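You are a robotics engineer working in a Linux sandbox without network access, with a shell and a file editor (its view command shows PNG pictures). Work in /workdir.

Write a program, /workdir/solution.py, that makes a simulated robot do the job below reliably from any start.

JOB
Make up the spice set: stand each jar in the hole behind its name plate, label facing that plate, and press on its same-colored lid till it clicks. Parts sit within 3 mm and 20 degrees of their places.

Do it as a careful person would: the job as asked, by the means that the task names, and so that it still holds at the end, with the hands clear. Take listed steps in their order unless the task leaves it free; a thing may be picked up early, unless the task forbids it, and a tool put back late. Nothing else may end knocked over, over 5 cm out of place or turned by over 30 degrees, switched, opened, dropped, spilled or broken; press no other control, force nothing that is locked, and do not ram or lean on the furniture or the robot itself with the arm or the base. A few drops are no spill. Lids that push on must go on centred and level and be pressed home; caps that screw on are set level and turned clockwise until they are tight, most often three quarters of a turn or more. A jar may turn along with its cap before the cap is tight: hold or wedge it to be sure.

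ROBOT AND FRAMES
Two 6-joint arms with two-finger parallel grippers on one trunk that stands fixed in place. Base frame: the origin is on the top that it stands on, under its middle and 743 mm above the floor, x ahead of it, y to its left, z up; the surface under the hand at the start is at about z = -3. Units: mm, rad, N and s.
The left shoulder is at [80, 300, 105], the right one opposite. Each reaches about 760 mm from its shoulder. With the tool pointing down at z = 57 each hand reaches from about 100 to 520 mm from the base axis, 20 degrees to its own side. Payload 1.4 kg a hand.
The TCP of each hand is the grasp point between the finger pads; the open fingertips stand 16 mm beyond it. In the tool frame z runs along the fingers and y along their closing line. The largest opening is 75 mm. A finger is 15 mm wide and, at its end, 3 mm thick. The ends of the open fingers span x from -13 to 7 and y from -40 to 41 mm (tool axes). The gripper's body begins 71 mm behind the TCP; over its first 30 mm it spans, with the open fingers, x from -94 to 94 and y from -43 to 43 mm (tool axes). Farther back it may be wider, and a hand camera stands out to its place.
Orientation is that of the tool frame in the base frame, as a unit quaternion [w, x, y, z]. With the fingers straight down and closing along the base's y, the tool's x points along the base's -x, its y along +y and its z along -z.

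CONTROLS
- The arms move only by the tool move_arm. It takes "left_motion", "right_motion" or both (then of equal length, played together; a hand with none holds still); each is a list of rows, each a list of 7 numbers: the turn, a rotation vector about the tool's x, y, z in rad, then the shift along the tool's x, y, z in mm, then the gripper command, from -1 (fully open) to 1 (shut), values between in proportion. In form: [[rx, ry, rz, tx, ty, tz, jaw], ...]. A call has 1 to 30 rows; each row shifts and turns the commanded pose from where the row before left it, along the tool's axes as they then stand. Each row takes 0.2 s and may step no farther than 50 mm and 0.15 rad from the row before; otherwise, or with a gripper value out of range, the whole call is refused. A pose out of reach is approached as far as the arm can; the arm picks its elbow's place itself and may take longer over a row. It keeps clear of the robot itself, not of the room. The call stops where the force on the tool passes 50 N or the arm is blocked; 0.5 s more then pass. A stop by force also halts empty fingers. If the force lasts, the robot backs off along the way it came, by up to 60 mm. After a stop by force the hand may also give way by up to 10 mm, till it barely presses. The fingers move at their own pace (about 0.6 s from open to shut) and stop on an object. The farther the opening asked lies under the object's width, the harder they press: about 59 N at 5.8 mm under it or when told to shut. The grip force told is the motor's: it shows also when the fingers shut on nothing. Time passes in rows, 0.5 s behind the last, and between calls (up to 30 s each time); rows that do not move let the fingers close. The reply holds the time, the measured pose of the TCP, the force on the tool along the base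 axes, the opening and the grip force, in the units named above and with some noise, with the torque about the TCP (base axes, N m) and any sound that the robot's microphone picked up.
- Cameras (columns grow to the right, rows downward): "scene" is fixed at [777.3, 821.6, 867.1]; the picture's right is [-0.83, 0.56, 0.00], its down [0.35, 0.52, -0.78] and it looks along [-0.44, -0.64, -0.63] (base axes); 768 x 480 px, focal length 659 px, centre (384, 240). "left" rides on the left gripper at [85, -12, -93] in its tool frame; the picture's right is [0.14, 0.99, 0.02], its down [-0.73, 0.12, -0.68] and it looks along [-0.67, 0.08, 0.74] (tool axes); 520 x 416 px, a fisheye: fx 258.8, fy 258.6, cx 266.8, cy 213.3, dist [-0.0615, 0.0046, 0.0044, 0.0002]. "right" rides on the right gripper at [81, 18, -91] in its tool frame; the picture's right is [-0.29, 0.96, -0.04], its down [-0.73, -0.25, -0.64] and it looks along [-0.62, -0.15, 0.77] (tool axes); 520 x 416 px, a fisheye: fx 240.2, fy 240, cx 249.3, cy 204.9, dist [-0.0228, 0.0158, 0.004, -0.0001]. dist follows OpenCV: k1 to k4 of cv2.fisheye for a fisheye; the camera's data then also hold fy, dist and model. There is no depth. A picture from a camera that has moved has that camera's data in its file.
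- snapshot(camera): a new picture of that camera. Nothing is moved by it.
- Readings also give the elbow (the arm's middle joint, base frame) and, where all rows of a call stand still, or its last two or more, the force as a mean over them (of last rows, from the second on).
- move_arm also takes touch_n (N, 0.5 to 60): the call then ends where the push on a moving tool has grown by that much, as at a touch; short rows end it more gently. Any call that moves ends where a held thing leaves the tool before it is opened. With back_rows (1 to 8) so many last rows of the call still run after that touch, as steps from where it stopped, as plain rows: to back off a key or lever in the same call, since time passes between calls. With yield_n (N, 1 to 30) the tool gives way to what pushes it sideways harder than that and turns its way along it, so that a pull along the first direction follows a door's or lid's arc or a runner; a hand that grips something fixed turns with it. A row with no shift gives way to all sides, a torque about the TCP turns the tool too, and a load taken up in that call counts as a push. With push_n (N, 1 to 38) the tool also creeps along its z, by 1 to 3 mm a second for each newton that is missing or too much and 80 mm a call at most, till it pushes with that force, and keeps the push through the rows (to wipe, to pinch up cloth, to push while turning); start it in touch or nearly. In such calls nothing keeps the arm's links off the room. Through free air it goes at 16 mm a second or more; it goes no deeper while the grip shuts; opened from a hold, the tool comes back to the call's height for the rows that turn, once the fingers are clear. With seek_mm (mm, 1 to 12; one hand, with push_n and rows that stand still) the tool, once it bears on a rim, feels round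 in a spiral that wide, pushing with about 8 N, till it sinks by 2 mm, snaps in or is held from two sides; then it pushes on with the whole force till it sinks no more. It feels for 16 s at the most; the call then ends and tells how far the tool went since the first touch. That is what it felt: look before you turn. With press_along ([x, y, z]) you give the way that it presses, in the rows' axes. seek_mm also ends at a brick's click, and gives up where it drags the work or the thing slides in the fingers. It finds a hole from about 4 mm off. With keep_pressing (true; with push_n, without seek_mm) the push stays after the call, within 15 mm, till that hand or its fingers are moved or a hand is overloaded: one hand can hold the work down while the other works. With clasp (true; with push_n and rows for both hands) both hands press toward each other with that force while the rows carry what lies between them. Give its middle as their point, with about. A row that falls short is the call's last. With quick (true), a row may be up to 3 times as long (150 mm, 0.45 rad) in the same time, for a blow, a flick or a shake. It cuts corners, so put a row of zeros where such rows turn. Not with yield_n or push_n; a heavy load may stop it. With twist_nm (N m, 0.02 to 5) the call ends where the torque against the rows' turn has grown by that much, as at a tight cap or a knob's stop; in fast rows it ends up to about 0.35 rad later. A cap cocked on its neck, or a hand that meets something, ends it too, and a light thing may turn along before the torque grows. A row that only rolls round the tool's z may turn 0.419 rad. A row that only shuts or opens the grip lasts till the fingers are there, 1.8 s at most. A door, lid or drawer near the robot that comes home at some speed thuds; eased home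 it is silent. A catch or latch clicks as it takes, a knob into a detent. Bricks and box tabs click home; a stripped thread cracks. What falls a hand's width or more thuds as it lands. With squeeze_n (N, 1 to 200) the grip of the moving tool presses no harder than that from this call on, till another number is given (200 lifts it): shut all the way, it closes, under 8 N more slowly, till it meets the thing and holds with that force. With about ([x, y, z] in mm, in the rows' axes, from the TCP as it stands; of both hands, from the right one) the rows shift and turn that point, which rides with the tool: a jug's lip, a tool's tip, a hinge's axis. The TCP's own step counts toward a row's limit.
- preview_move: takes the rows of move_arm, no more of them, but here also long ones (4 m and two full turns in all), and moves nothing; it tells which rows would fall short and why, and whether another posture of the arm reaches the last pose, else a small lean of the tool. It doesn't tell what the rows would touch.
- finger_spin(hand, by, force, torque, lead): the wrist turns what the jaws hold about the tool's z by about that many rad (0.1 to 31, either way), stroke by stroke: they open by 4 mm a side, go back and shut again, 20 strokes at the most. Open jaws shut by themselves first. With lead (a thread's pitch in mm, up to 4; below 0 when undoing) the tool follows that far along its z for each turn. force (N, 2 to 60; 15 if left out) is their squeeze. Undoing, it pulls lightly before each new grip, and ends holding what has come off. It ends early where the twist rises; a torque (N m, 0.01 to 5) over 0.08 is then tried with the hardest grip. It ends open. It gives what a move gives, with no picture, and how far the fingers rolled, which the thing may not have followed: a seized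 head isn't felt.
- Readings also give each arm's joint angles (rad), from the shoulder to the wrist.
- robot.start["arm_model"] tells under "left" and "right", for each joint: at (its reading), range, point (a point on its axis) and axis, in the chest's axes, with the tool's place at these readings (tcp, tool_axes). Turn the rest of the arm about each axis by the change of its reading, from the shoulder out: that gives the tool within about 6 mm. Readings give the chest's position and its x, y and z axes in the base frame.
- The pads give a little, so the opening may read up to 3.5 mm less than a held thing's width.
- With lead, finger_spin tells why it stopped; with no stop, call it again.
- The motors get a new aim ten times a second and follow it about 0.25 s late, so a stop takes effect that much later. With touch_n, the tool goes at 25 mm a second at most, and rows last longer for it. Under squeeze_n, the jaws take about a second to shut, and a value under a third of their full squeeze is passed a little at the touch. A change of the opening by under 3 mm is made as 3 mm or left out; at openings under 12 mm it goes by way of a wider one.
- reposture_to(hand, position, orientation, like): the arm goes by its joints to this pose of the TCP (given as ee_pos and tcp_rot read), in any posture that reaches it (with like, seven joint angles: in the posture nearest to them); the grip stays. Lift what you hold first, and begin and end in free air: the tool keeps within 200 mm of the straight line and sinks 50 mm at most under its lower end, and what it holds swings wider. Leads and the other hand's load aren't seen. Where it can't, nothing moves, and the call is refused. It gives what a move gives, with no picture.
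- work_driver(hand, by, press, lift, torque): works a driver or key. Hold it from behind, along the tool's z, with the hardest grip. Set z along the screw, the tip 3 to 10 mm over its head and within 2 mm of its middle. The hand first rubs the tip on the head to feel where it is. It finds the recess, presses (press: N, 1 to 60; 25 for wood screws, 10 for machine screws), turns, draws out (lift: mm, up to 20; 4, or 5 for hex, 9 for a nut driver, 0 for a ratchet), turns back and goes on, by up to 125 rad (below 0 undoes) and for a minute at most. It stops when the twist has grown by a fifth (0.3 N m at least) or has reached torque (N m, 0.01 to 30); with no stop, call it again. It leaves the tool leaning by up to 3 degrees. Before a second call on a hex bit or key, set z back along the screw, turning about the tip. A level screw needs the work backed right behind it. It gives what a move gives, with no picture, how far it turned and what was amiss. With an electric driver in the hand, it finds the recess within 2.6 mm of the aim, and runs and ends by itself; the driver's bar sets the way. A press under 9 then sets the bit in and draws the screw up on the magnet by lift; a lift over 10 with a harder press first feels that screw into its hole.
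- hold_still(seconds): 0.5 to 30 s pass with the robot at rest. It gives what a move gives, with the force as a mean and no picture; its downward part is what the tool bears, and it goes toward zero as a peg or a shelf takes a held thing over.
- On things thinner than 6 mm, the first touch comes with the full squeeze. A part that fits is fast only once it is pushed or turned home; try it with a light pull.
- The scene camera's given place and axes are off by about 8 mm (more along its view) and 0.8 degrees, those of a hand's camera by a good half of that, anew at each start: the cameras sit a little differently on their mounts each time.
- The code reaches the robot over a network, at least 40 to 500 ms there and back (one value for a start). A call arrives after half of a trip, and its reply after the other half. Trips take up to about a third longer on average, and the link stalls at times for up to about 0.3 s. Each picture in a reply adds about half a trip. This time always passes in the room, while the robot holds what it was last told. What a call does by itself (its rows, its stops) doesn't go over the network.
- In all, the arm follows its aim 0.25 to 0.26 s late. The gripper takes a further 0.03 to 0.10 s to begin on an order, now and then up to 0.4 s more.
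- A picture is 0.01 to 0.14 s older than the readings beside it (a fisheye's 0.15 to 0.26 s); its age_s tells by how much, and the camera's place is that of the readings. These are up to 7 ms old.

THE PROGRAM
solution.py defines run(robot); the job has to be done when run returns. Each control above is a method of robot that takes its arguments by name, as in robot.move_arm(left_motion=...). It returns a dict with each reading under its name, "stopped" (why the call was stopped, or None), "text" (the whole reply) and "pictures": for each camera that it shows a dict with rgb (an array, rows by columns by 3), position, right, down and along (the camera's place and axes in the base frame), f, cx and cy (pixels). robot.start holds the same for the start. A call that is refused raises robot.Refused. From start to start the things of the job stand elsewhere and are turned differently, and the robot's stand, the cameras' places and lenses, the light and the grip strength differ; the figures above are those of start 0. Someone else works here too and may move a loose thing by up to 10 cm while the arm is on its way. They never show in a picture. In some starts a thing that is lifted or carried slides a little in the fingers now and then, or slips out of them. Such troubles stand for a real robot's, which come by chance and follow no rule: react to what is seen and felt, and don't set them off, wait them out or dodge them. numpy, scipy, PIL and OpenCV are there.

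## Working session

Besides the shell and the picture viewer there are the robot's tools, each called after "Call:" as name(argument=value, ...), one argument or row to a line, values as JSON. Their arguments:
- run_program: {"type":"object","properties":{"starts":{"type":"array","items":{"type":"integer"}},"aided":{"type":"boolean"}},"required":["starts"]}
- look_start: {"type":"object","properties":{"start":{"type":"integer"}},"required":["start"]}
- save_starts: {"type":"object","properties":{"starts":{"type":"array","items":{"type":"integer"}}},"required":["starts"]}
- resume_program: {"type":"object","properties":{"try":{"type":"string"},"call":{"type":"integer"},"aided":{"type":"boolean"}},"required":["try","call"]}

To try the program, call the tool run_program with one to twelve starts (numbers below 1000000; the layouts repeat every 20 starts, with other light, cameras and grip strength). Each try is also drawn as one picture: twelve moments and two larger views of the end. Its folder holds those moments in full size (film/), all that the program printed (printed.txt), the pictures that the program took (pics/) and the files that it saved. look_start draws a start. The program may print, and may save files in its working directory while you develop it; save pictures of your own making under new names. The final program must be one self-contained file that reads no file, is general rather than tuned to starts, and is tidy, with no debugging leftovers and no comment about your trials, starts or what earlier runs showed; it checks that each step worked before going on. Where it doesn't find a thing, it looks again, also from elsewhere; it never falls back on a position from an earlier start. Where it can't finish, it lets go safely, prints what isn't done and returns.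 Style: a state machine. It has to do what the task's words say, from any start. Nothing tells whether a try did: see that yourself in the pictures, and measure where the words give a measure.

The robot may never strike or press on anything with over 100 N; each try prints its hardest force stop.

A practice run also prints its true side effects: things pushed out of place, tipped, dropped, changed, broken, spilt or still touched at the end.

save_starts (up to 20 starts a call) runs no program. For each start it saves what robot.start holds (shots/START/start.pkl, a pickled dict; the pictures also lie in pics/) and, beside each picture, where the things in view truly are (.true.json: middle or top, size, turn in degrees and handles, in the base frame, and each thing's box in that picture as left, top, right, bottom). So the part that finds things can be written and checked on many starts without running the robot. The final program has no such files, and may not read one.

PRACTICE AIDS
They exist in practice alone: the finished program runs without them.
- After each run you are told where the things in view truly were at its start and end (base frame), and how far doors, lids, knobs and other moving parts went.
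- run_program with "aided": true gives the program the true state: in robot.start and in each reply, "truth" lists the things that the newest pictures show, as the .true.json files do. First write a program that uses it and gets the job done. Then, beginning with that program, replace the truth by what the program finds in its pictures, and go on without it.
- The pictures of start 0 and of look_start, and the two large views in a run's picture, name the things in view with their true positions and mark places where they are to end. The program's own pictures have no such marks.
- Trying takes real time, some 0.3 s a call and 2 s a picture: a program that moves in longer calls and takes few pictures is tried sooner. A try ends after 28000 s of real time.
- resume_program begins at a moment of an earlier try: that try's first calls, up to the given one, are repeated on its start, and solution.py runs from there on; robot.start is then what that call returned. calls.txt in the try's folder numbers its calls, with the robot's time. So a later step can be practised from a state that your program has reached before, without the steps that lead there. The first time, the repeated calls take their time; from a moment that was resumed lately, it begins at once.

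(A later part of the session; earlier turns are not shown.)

View /workdir/tmp/a.png

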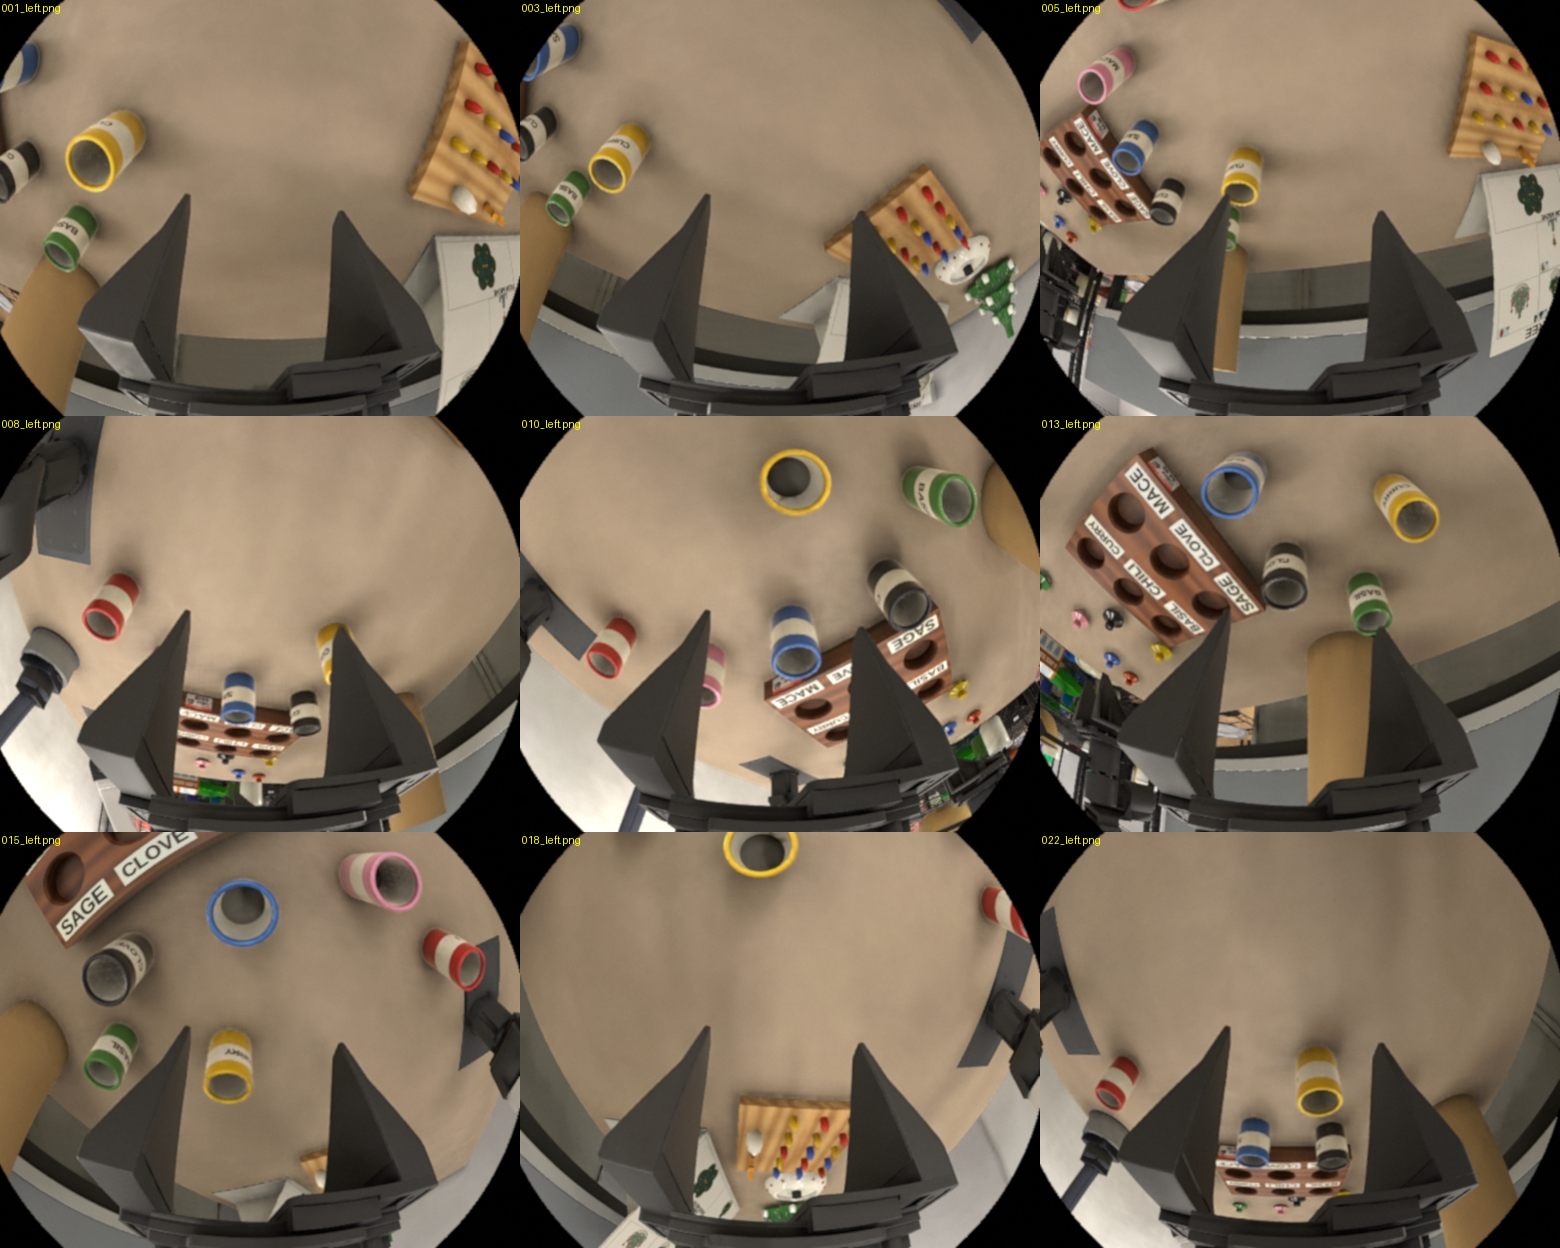

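```bash
cd /workdir && ls -la . src exp runs tmp && wc -l src/*.py
```

```text
.:
total 44
drwxr-xr-x  9 agent agent 4096 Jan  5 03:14 .
drwxr-xr-x 22 root  root  4096 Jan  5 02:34 ..
drwxr-xr-x  2 agent agent 4096 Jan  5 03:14 exp
drwxr-xr-x  2 agent agent 4096 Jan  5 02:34 pics
drwxr-xr-x 14 agent agent 4096 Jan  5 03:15 runs
drwxr-xr-x 22 agent agent 4096 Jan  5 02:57 shots
-rw-r--r--  1 agent agent 3667 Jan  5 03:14 solution.py
drwxr-xr-x  2 agent agent 4096 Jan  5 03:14 src
drwxr-xr-x  3 agent agent 4096 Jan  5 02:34 start0
drwxr-xr-x  2 agent agent 4096 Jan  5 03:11 tmp

exp:
total 76
drwxr-xr-x 2 agent agent 4096 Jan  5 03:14 .
drwxr-xr-x 9 agent agent 4096 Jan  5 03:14 ..
-rw-r--r-- 1 agent agent 3044 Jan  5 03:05 base.py
-rw-r--r-- 1 agent agent 1228 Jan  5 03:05 cam.py
-rw-r--r-- 1 agent agent 1310 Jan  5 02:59 e1.py
-rw-r--r-- 1 agent agent 1141 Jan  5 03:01 e2.py
-rw-r--r-- 1 agent agent 1182 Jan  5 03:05 e3.py
-rw-r--r-- 1 agent agent  696 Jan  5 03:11 e4.py
-rw-r--r-- 1 agent agent  623 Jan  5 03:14 e5.py
-rw-r--r-- 1 agent agent 1053 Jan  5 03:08 edge.py
-rw-r--r-- 1 agent agent 2045 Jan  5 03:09 errm.py
-rw-r--r-- 1 agent agent 2777 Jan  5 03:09 errm2.py
-rw-r--r-- 1 agent agent 3270 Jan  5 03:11 errm3.py
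-rw-r--r-- 1 agent agent 2771 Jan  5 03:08 fing.py
-rw-r--r-- 1 agent agent 2852 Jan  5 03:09 geo.py
-rw-r--r-- 1 agent agent 1397 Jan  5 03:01 kin.py
-rw-r--r-- 1 agent agent 7614 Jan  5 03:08 pnp.py
-rw-r--r-- 1 agent agent 1090 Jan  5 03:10 prof.py

runs:
total 56
drwxr-xr-x 14 agent agent 4096 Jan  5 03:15 .
drwxr-xr-x  9 agent agent 4096 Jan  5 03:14 ..
drwxr-xr-x  4 agent agent 4096 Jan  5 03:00 002_start0
drwxr-xr-x  4 agent agent 4096 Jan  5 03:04 003_start0
drwxr-xr-x  4 agent agent 4096 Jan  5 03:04 003_start14
drwxr-xr-x  4 agent agent 4096 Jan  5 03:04 003_start3
drwxr-xr-x  4 agent agent 4096 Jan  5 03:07 004_start0
drwxr-xr-x  4 agent agent 4096 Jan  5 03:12 005_start1
drwxr-xr-x  4 agent agent 4096 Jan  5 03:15 006_start11
drwxr-xr-x  4 agent agent 4096 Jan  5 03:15 006_start13
drwxr-xr-x  4 agent agent 4096 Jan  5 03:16 006_start17
drwxr-xr-x  4 agent agent 4096 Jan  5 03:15 006_start18
drwxr-xr-x  4 agent agent 4096 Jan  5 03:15 006_start2
drwxr-xr-x  4 agent agent 4096 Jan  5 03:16 006_start8

src:
total 48
drwxr-xr-x 2 agent agent  4096 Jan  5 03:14 .
drwxr-xr-x 9 agent agent  4096 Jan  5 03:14 ..
-rw-r--r-- 1 agent agent  3070 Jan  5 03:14 01_geometry.py
-rw-r--r-- 1 agent agent  6255 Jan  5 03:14 02_arm.py
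-rw-r--r-- 1 agent agent  6976 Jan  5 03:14 03_parts.py
-rw-r--r-- 1 agent agent 10383 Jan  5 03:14 04_vision.py
-rw-r--r-- 1 agent agent  5960 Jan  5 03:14 05_estimator.py

tmp:
total 1036820
drwxr-xr-x 2 agent agent      4096 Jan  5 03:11 .
drwxr-xr-x 9 agent agent      4096 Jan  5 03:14 ..
-rw-r--r-- 1 agent agent   2153365 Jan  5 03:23 a.png
-rw-r--r-- 1 agent agent    885816 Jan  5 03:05 b.png
-rw-r--r-- 1 agent agent   1741892 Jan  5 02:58 h.png
-rw-r--r-- 1 agent agent   2149087 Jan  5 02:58 m0.png
-rw-r--r-- 1 agent agent   2235061 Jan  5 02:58 m12.png
-rw-r--r-- 1 agent agent   2177071 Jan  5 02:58 m16.png
-rw-r--r-- 1 agent agent   2245682 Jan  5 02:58 m4.png
-rw-r--r-- 1 agent agent   2018149 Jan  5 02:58 m8.png
-rw-r--r-- 1 agent agent       390 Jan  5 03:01 mont.py
-rw-r--r-- 1 agent agent         0 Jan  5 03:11 out.txt
-rw-r--r-- 1 agent agent 522799629 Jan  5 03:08 pnp.pkl
-rw-r--r-- 1 agent agent 523254539 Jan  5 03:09 pnp2.pkl
-rw-r--r-- 1 agent agent       608 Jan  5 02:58 truth.py
  113 src/01_geometry.py
  119 src/02_arm.py
  144 src/03_parts.py
  198 src/04_vision.py
  120 src/05_estimator.py
  694 total
```

```bash
cd /workdir && cat src/01_geometry.py src/02_arm.py src/03_parts.py
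```

```text
"""Make up the spice set: stand each jar behind its name plate and press on its lid.

Lengths are in mm and angles in rad. Poses are 4 x 4 matrices. The world frame has the base's
axes, with z = 0 on the table top.
"""
from dataclasses import dataclass
from enum import Enum, auto

import cv2
import numpy as np
from scipy import ndimage
from scipy.optimize import linear_sum_assignment
from scipy.spatial.transform import Rotation

# --------------------------------------------------------------------------------------------
# Geometry
# --------------------------------------------------------------------------------------------

DEG = np.pi / 180
AHEAD, LEFT, UP = np.eye(3)


def rotation(vector):
    vector = np.array(vector, float)
    return Rotation.from_rotvec(vector.reshape(-1, 3)).as_matrix().reshape(vector.shape + (3,))


def about(axis, angle):
    return rotation(np.multiply.outer(angle, axis))


def pose(position=(0, 0, 0), axes=np.eye(3)):
    position = np.asarray(position, float)
    result = np.zeros(np.broadcast_shapes(position.shape[:-1], axes.shape[:-2]) + (4, 4))
    result[..., :3, :3], result[..., :3, 3], result[..., 3, 3] = axes, position, 1
    return result


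def origin(frame):
    return frame[..., :3, 3]


def inverse(frame):
    return np.linalg.inv(frame)


def shifted(frame, shift):
    return pose(origin(frame) + shift, frame[..., :3, :3])


def turn(frame, vectors):
    return vectors @ np.swapaxes(frame[..., :3, :3], -1, -2)


def apply(frame, points):
    return turn(frame, points) + origin(frame)[..., None, :]


def step(motion):
    """The pose made of a shift and a rotation vector."""
    return pose(motion[..., :3], rotation(motion[..., 3:6]))


def difference(first, second):
    """The shift and rotation vector, in the first pose's axes, that lead to the second."""
    change = inverse(first) @ second
    vector = Rotation.from_matrix(change[..., :3, :3].reshape(-1, 3, 3)).as_rotvec()
    return np.concatenate([origin(change), vector.reshape(origin(change).shape)], -1)


def adjoint(frame):
    """Carries a small motion from a frame's own axes into its parent's."""
    axes = frame[:3, :3]
    return np.block([[axes, np.cross(origin(frame), axes.T).T], [np.zeros((3, 3)), axes]])


def length(vectors):
    return np.sqrt(np.einsum("...i,...i", vectors, vectors))


def unit(vectors):
    return vectors / np.maximum(length(vectors), 1e-12)[..., None]


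def dot(first, second):
    return np.einsum("...i,...i", first, second)


def level(azimuth):
    """The level unit vector with this azimuth."""
    return np.stack([np.cos(azimuth), np.sin(azimuth), np.zeros_like(azimuth)], -1)


def azimuth_of(vector):
    return np.arctan2(vector[..., 1], vector[..., 0])


def lean_of(frame):
    return np.arccos(np.clip(frame[..., 2, 2], -1, 1))


def wrapped(angle):
    return (angle + np.pi) % (2 * np.pi) - np.pi


def ramp(value, zero, one):
    return np.clip((value - zero) / (one - zero), 0, 1)


def grid(*ranges):
    return np.stack(np.meshgrid(*ranges, indexing="ij"), -1).astype(float)


# --------------------------------------------------------------------------------------------
# The arms' build. Joints: base yaw, shoulder, elbow, wrist pitch, wrist yaw, roll.
# --------------------------------------------------------------------------------------------

SIDES = {"left": 1, "right": -1}
SHOULDER_OFFSET, UPPER_ARM, FOREARM, WRIST_LINK = 20.0, 264.05, 252.25, 74.0
TOOL_LENGTH, TOOL_OFFSET, ELBOW_CRANK = 166.3, 44.0, 0.24
JOINT_LOW = np.array([-2.0, -0.9, 0.40, -1.535, -1.535, -2.059])
JOINT_HIGH = np.array([2.0, 2.0, 2.75, 1.535, 1.535, 2.059])
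FULL_OPENING, FINGERTIP = 75.0, 16.0
FINGER_FRONT = 6.0
# Sections through a finger: tool z, tool x of its back edge, thickness.
FINGER_SECTIONS = np.array([[16, -7, 3.3], [-10, -30, 8.1], [-48, -64, 24.2], [-66, -95, 25]])


def arm_root(side):
    return np.array([60.0, 300.0 * side, 105.0])


def tool_axes(azimuth, tilt):
    """Fingers down, camera behind them as seen along the azimuth, tips swung ahead by tilt."""
    return about(UP, azimuth) @ about(LEFT, -np.asarray(tilt)) @ np.diag([-1.0, 1.0, -1.0])


def forward(side, joints):
    """The tool pose, the places of the joints from shoulder to wrist yaw, and that last axis."""
    base, shoulder, elbow, pitch, yaw, roll = (joints[..., k, None] for k in range(6))
    out, across = level(base[..., 0]), level(base[..., 0] + np.pi / 2)
    upper = np.pi / 2 - shoulder
    places = [arm_root(side) + SHOULDER_OFFSET * out]
    for link, rise in ((UPPER_ARM, upper), (FOREARM, upper - elbow + ELBOW_CRANK),
                       (WRIST_LINK, upper - elbow - pitch)):
        along = np.cos(rise) * out + np.sin(rise) * UP
        places.append(places[-1] + link * along)
    yaw_axis = np.cross(along, across)
    z = np.cos(yaw) * along + np.sin(yaw) * across
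    x = -np.cos(roll) * yaw_axis - np.sin(roll) * np.cross(z, yaw_axis)
    tool = pose(places[-1] + TOOL_LENGTH * z + TOOL_OFFSET * x, np.stack([x, np.cross(z, x), z], -1))
    return tool, places, yaw_axis


def joints_for(side, tool):
    """Joint angles of a tool pose; beyond the arm's length the elbow comes out overstretched."""
    x, y, z = (tool[..., :3, k] for k in range(3))
    wrist = origin(tool) - TOOL_OFFSET * x - TOOL_LENGTH * z - arm_root(side)
    base = azimuth_of(wrist)
    out, across = level(base), level(base + np.pi / 2)
    rise = np.arctan2(dot(z, out), -z[..., 2]) - np.pi / 2
    reach = dot(wrist, out) - SHOULDER_OFFSET - WRIST_LINK * np.cos(rise)
    height = wrist[..., 2] - WRIST_LINK * np.sin(rise)
    cosine = (reach ** 2 + height ** 2 - UPPER_ARM ** 2 - FOREARM ** 2) / (2 * UPPER_ARM * FOREARM)
    bend = np.arccos(np.clip(cosine, -1, 1))
    upper = np.arctan2(height, reach) + np.arctan2(FOREARM * np.sin(bend),
                                                   UPPER_ARM + FOREARM * np.cos(bend))
    unrolled = np.sin(rise)[..., None] * out - np.cos(rise)[..., None] * UP
    return np.stack([base, np.pi / 2 - upper, bend + ELBOW_CRANK - np.maximum(cosine - 1, 0),
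                     upper - bend - ELBOW_CRANK - rise, np.arcsin(np.clip(dot(z, across), -1, 1)),
                     np.arctan2(-dot(y, unrolled), dot(x, unrolled))], -1)


def joint_room(side, tool):
    """How far the tightest joint is from its limit; negative where the pose is out of reach."""
    joints = joints_for(side, tool)
    return np.minimum(joints - JOINT_LOW, JOINT_HIGH - joints).min(-1)


# The errors of an arm's readings: joint offsets, sag of three joints under gravity, shift and
# turn of its foot, and shift of the tool.
ARM_ERROR_MEAN = np.r_[np.zeros(6), np.array([0.42, 1.7, 3.6]) * DEG, np.zeros(9)]
ARM_ERROR_SIGMA = np.r_[np.array([0.6, 0.6, 0.6, 3, 3, 3, 0.15, 0.6, 1.2]) * DEG,
                        np.full(3, 1.0), np.full(3, 0.6 * DEG), np.full(3, 0.7)]
JOINT_PLAY = np.array([0.14, 0.04, 0.04, 0.05, 0.08, 0.07]) * DEG


def sagged(side, joints, errors):
    tool, (shoulder, _, pitch, yaw), yaw_axis = forward(side, joints)
    weight = origin(tool) - TOOL_OFFSET * tool[..., :3, 0] - 120 * tool[..., :3, 2]
    across = level(joints[..., 0] + np.pi / 2)
    result = joints + errors[..., :6]
    for k, (joint, place, axis) in enumerate(((1, shoulder, across), (3, pitch, across),
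                                              (4, yaw, yaw_axis))):
        result[..., joint] += errors[..., 6 + k] * dot(np.cross(weight - place, -UP), axis) / 300
    return pose(axes=rotation(errors[..., 12:15])) @ forward(side, result)[0]


def true_tool(side, joints, home, errors):
    """Where the tool is at these joint readings; its place reads true in the home posture."""
    drift = origin(sagged(side, home, errors)) - origin(forward(side, home)[0])
    return shifted(sagged(side, joints, errors), errors[..., 9:12] - drift) @ pose(errors[..., 15:18])


def finger_corners(section, opening, sign):
    z, back, thickness = section
    return [[x, sign * (opening / 2 + y), z] for x in (FINGER_FRONT, back) for y in (0, thickness)]


def hand_balls(opening, lens):
    """Balls (x, y, z, radius in the tool frame) that fill the fingers, the hand and its camera."""
    balls = []
    for z in (14.5, 9, 3, -4, -12, -22, -34, -47, -60):
        back, thickness = (np.interp(-z, -FINGER_SECTIONS[:, 0], FINGER_SECTIONS[:, k]) for k in (1, 2))
        radius = thickness / 2
        for x in np.linspace(FINGER_FRONT - radius, back + 1.3 * radius, 4):
            balls += [[x, sign * (opening / 2 + radius), z, radius] for sign in (-1, 1)]
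    balls += [[x, y, -80, 16] for x in (-78, -44, -10) for y in (-28, 0, 28)]
    balls += [[-TOOL_OFFSET, 0, z, 32] for z in (-110, -145)]
    balls += [[*(lens + [7, 0, -7]), 17], [55, lens[1], -104, 8], [25, lens[1] / 2, -106, 8]]
    return np.array(balls)


def arm_balls(side, tool):
    """Centres and radii of balls that fill the arm from its foot to the wrist."""
    _, (shoulder, elbow, pitch, yaw), yaw_axis = forward(side, joints_for(side, tool))
    centres = [yaw + 42 * yaw_axis, pitch, shoulder - 60 * UP]
    centres += [start + share * (end - start) for start, end in ((elbow, pitch), (shoulder, elbow))
                for share in np.arange(5) / 5]
    return np.stack(centres, -2), np.array([45, 42, 48, 50, 42, 38, 36, 36, 50, 42, 40, 40, 44.0])


# --------------------------------------------------------------------------------------------
# The parts, at their nominal size. The set's true size is measured.
# --------------------------------------------------------------------------------------------

RADIUS = 22.0
JAR_HEIGHT, BAND_LOW, BAND_HIGH = 62.0, 26.6, 50.0
LID_HEIGHT, PLUG_HEIGHT, BRIM_TOP, KNOB_RADIUS = 30.0, 6.0, 11.0, 8.0
RACK_HALF = np.array([114.0, 88.0])
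RACK_HEIGHT, HOLE_FLOOR, HOLE_RADIUS = 32.0, 8.0, 24.3
HOLES = np.array([[x, y, HOLE_FLOOR] for y in (55.0, -33.0) for x in (-76.0, 0.0, 76.0)])
PLATES = HOLES + [0, -40, RACK_HEIGHT - HOLE_FLOOR]
PLATE_HALF = np.array([32.3, 9.9])


def rod_distance(points, radius, low, high):
    """Distance to a cylinder round the z axis, negative inside."""
    side = length(points[..., :2]) - radius
    ends = np.maximum(low - points[..., 2], points[..., 2] - high)
    return np.hypot(np.maximum(side, 0), np.maximum(ends, 0)) + np.minimum(np.maximum(side, ends), 0)


def edge_rows(points, tangents, outwards):
    """Rows of an outline: a point, the edge's direction, the way from the paint to beyond it."""
    return np.stack(np.broadcast_arrays(points, tangents, outwards), 1).astype(float)


class Ring:
    """A circle round a part's axis, as seen from an eye in the part's frame."""

    def __init__(self, radius, height, eye, count=40):
        self.out = level((np.arange(count) + 0.5) * 2 * np.pi / count)
        self.points = radius * self.out + height * UP
        self.sight = unit(eye - self.points)
        self.from_side, self.from_above = dot(self.sight, self.out), self.sight[:, 2]

    def edge(self, out, up, shown):
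        return edge_rows(self.points, np.cross(UP, self.out), out * self.out + up * UP)[shown]

    def silhouette(self, up, slope=0.0):
        """Where the corner between the wall and the top (up = 1) or bottom (-1) is the outline."""
        end = up * self.from_above + slope * self.from_side
        return (end * self.from_side < 0) & (np.minimum(abs(end), abs(self.from_side)) > 0.03)


def revolve(rows, offset=0.0):
    """Points and normals round the axis from rows of radius, height and the normal's rise in degrees."""
    out = level(np.arange(16) * np.pi / 8)
    normals = [np.cos(rise * DEG) * out + np.sin(rise * DEG) * UP for _, _, rise in rows]
    points = [r * out + z * UP + offset * normal for (r, z, _), normal in zip(rows, normals)]
    return np.concatenate(points), np.concatenate(normals)


class Jar:
    noun, height, extent, grip_width = "jar", JAR_HEIGHT, 40.0, 2 * RADIUS
    painted = revolve([(22, 8, 0), (22, 20, 0), (22, 56, 0), (20, 62, 90), (19, 0, -90)])
    unpainted = revolve([(22, 30.5, 0), (22, 46, 0), (9, 62, 90)])
    halo = revolve([(22, 62, rise) for rise in (0, 25, 50, 75)] + [(22, 18, 0), (22, 45, 0)]
                   + [(21, 1, -rise) for rise in (0, 25, 50, 75)], 6)
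    skin = revolve([(22, z, 0) for z in (0, 20, 41, 62)])[0]

    @staticmethod
    def distance(points):
        return rod_distance(points, RADIUS, 0, JAR_HEIGHT)

    @staticmethod
    def outline(eye):
        rim, mouth, foot = Ring(21.8, 61.7, eye), Ring(18.2, 62.4, eye), Ring(20.9, 2.2, eye)
        edges = [rim.edge(1, 0, rim.silhouette(1)),
                 mouth.edge(-1, 0, (mouth.from_side > 0.05) & (mouth.from_above > 0.15)),
                 foot.edge(1, 0, foot.silhouette(-1) & (abs(foot.from_side) > 0.2))]
        for height, up in ((BAND_LOW, 1), (BAND_HIGH, -1)):
            band = Ring(RADIUS, height, eye)
            edges.append(band.edge(0, up, band.from_side > 0.2))
        if length(eye[:2]) > 2 * RADIUS:
            for sign in (-1, 1):
                out = level(azimuth_of(eye) + sign * np.arccos(RADIUS / length(eye[:2])))
                edges.append(edge_rows(21.5 * out + np.outer([7, 12, 17, 22, 54, 58], UP), UP, out))
        return np.concatenate(edges)


class Lid:
    noun, height, extent, grip_width = "lid", LID_HEIGHT, 27.0, 2 * KNOB_RADIUS
    painted = revolve([(12, 15, 68), (18, 12.5, 68), (4, 30, 90), (8, 24, 0), (20, 6, -90)])
    unpainted = None
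    halo = revolve([(22, 11, 0), (22, 11, 25), (22, 11, 50), (8, 30, 55), (8, 30, 80)]
                   + [(22, 6, -rise) for rise in (20, 45, 70)], 5)
    skin = revolve([(17, 0, 0), (22, 6, 0), (22, 11, 0), (8, 30, 0)])[0]

    @staticmethod
    def distance(points):
        return np.minimum(rod_distance(points, RADIUS, 3, BRIM_TOP + 2),
                          rod_distance(points, KNOB_RADIUS + 1, 0, LID_HEIGHT))

    @staticmethod
    def outline(eye):
        lower, upper, knob = Ring(21.6, 6.3, eye), Ring(21.6, BRIM_TOP, eye), Ring(7.6, 28.8, eye, 14)
        rays = upper.points[:, None] + upper.sight[:, None] * np.arange(0, 40, 3)[:, None]
        past_knob = rod_distance(rays, KNOB_RADIUS, BRIM_TOP, LID_HEIGHT).min(1) > 2
        rays = knob.points[:, None] + knob.sight[:, None] * np.arange(-45, 45, 2)[:, None]
        past_brim = rod_distance(rays, RADIUS, PLUG_HEIGHT, BRIM_TOP).min(1) > 1.5
        return np.concatenate([lower.edge(1, 0, lower.silhouette(-1)),
                               upper.edge(1, 0, upper.silhouette(1, 0.4) & past_knob),
                               knob.edge(1, 0, knob.silhouette(1) & past_brim)])


class Rack:
    noun, height, extent = "rack", RACK_HEIGHT, 146.0

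    @staticmethod
    def distance(points):
        beyond = abs(points) - [*RACK_HALF, RACK_HEIGHT]
        return length(np.maximum(beyond, 0)) + np.minimum(beyond.max(-1), 0)

    @staticmethod
    def outline(eye):
        edges = []
        for plate, hole in zip(PLATES, HOLES * [1, 1, 0]):
            for sign in (-1, 1):
                long_side = plate + np.outer(np.linspace(-27, 27, 7), AHEAD) + sign * PLATE_HALF[1] * LEFT
                short_side = plate + np.outer([-6, 0, 6], LEFT) + sign * PLATE_HALF[0] * AHEAD
                edges += [edge_rows(long_side, AHEAD, sign * LEFT), edge_rows(short_side, LEFT, sign * AHEAD)]
            rim = Ring(HOLE_RADIUS, RACK_HEIGHT, eye - hole, 20)
            edges.append(rim.edge(-1, 0, rim.from_side < -0.3))
            edges[-1][:, 0] += hole
        return np.concatenate(edges)


class Fingers:
    """The fully open fingers in the tool frame, as the hand's own camera sees them."""

    @staticmethod
    def outline(_eye):
        corners = np.array([[5.94, 3.25, 16], [5.75, 8.11, -10.35], [5.37, 24.19, -48],
                            [5.94, 0.18, 16], [-6.6, 0.18, 16], [-48.6, 2.59, -30]])
        edges = []
        for sign in (-1, 1):
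            placed = (corners + FULL_OPENING / 2 * LEFT) * [1, sign, 1]
            for start, end, count, out in ((0, 1, 10, 1), (1, 2, 12, 1), (3, 4, 4, -1), (4, 5, 14, -1)):
                run = placed[end] - placed[start]
                points = placed[start] + np.outer((np.arange(count) + 0.7) / (count + 0.4), run)
                edges.append(edge_rows(points, unit(run), out * sign * LEFT))
        return np.concatenate(edges)
```

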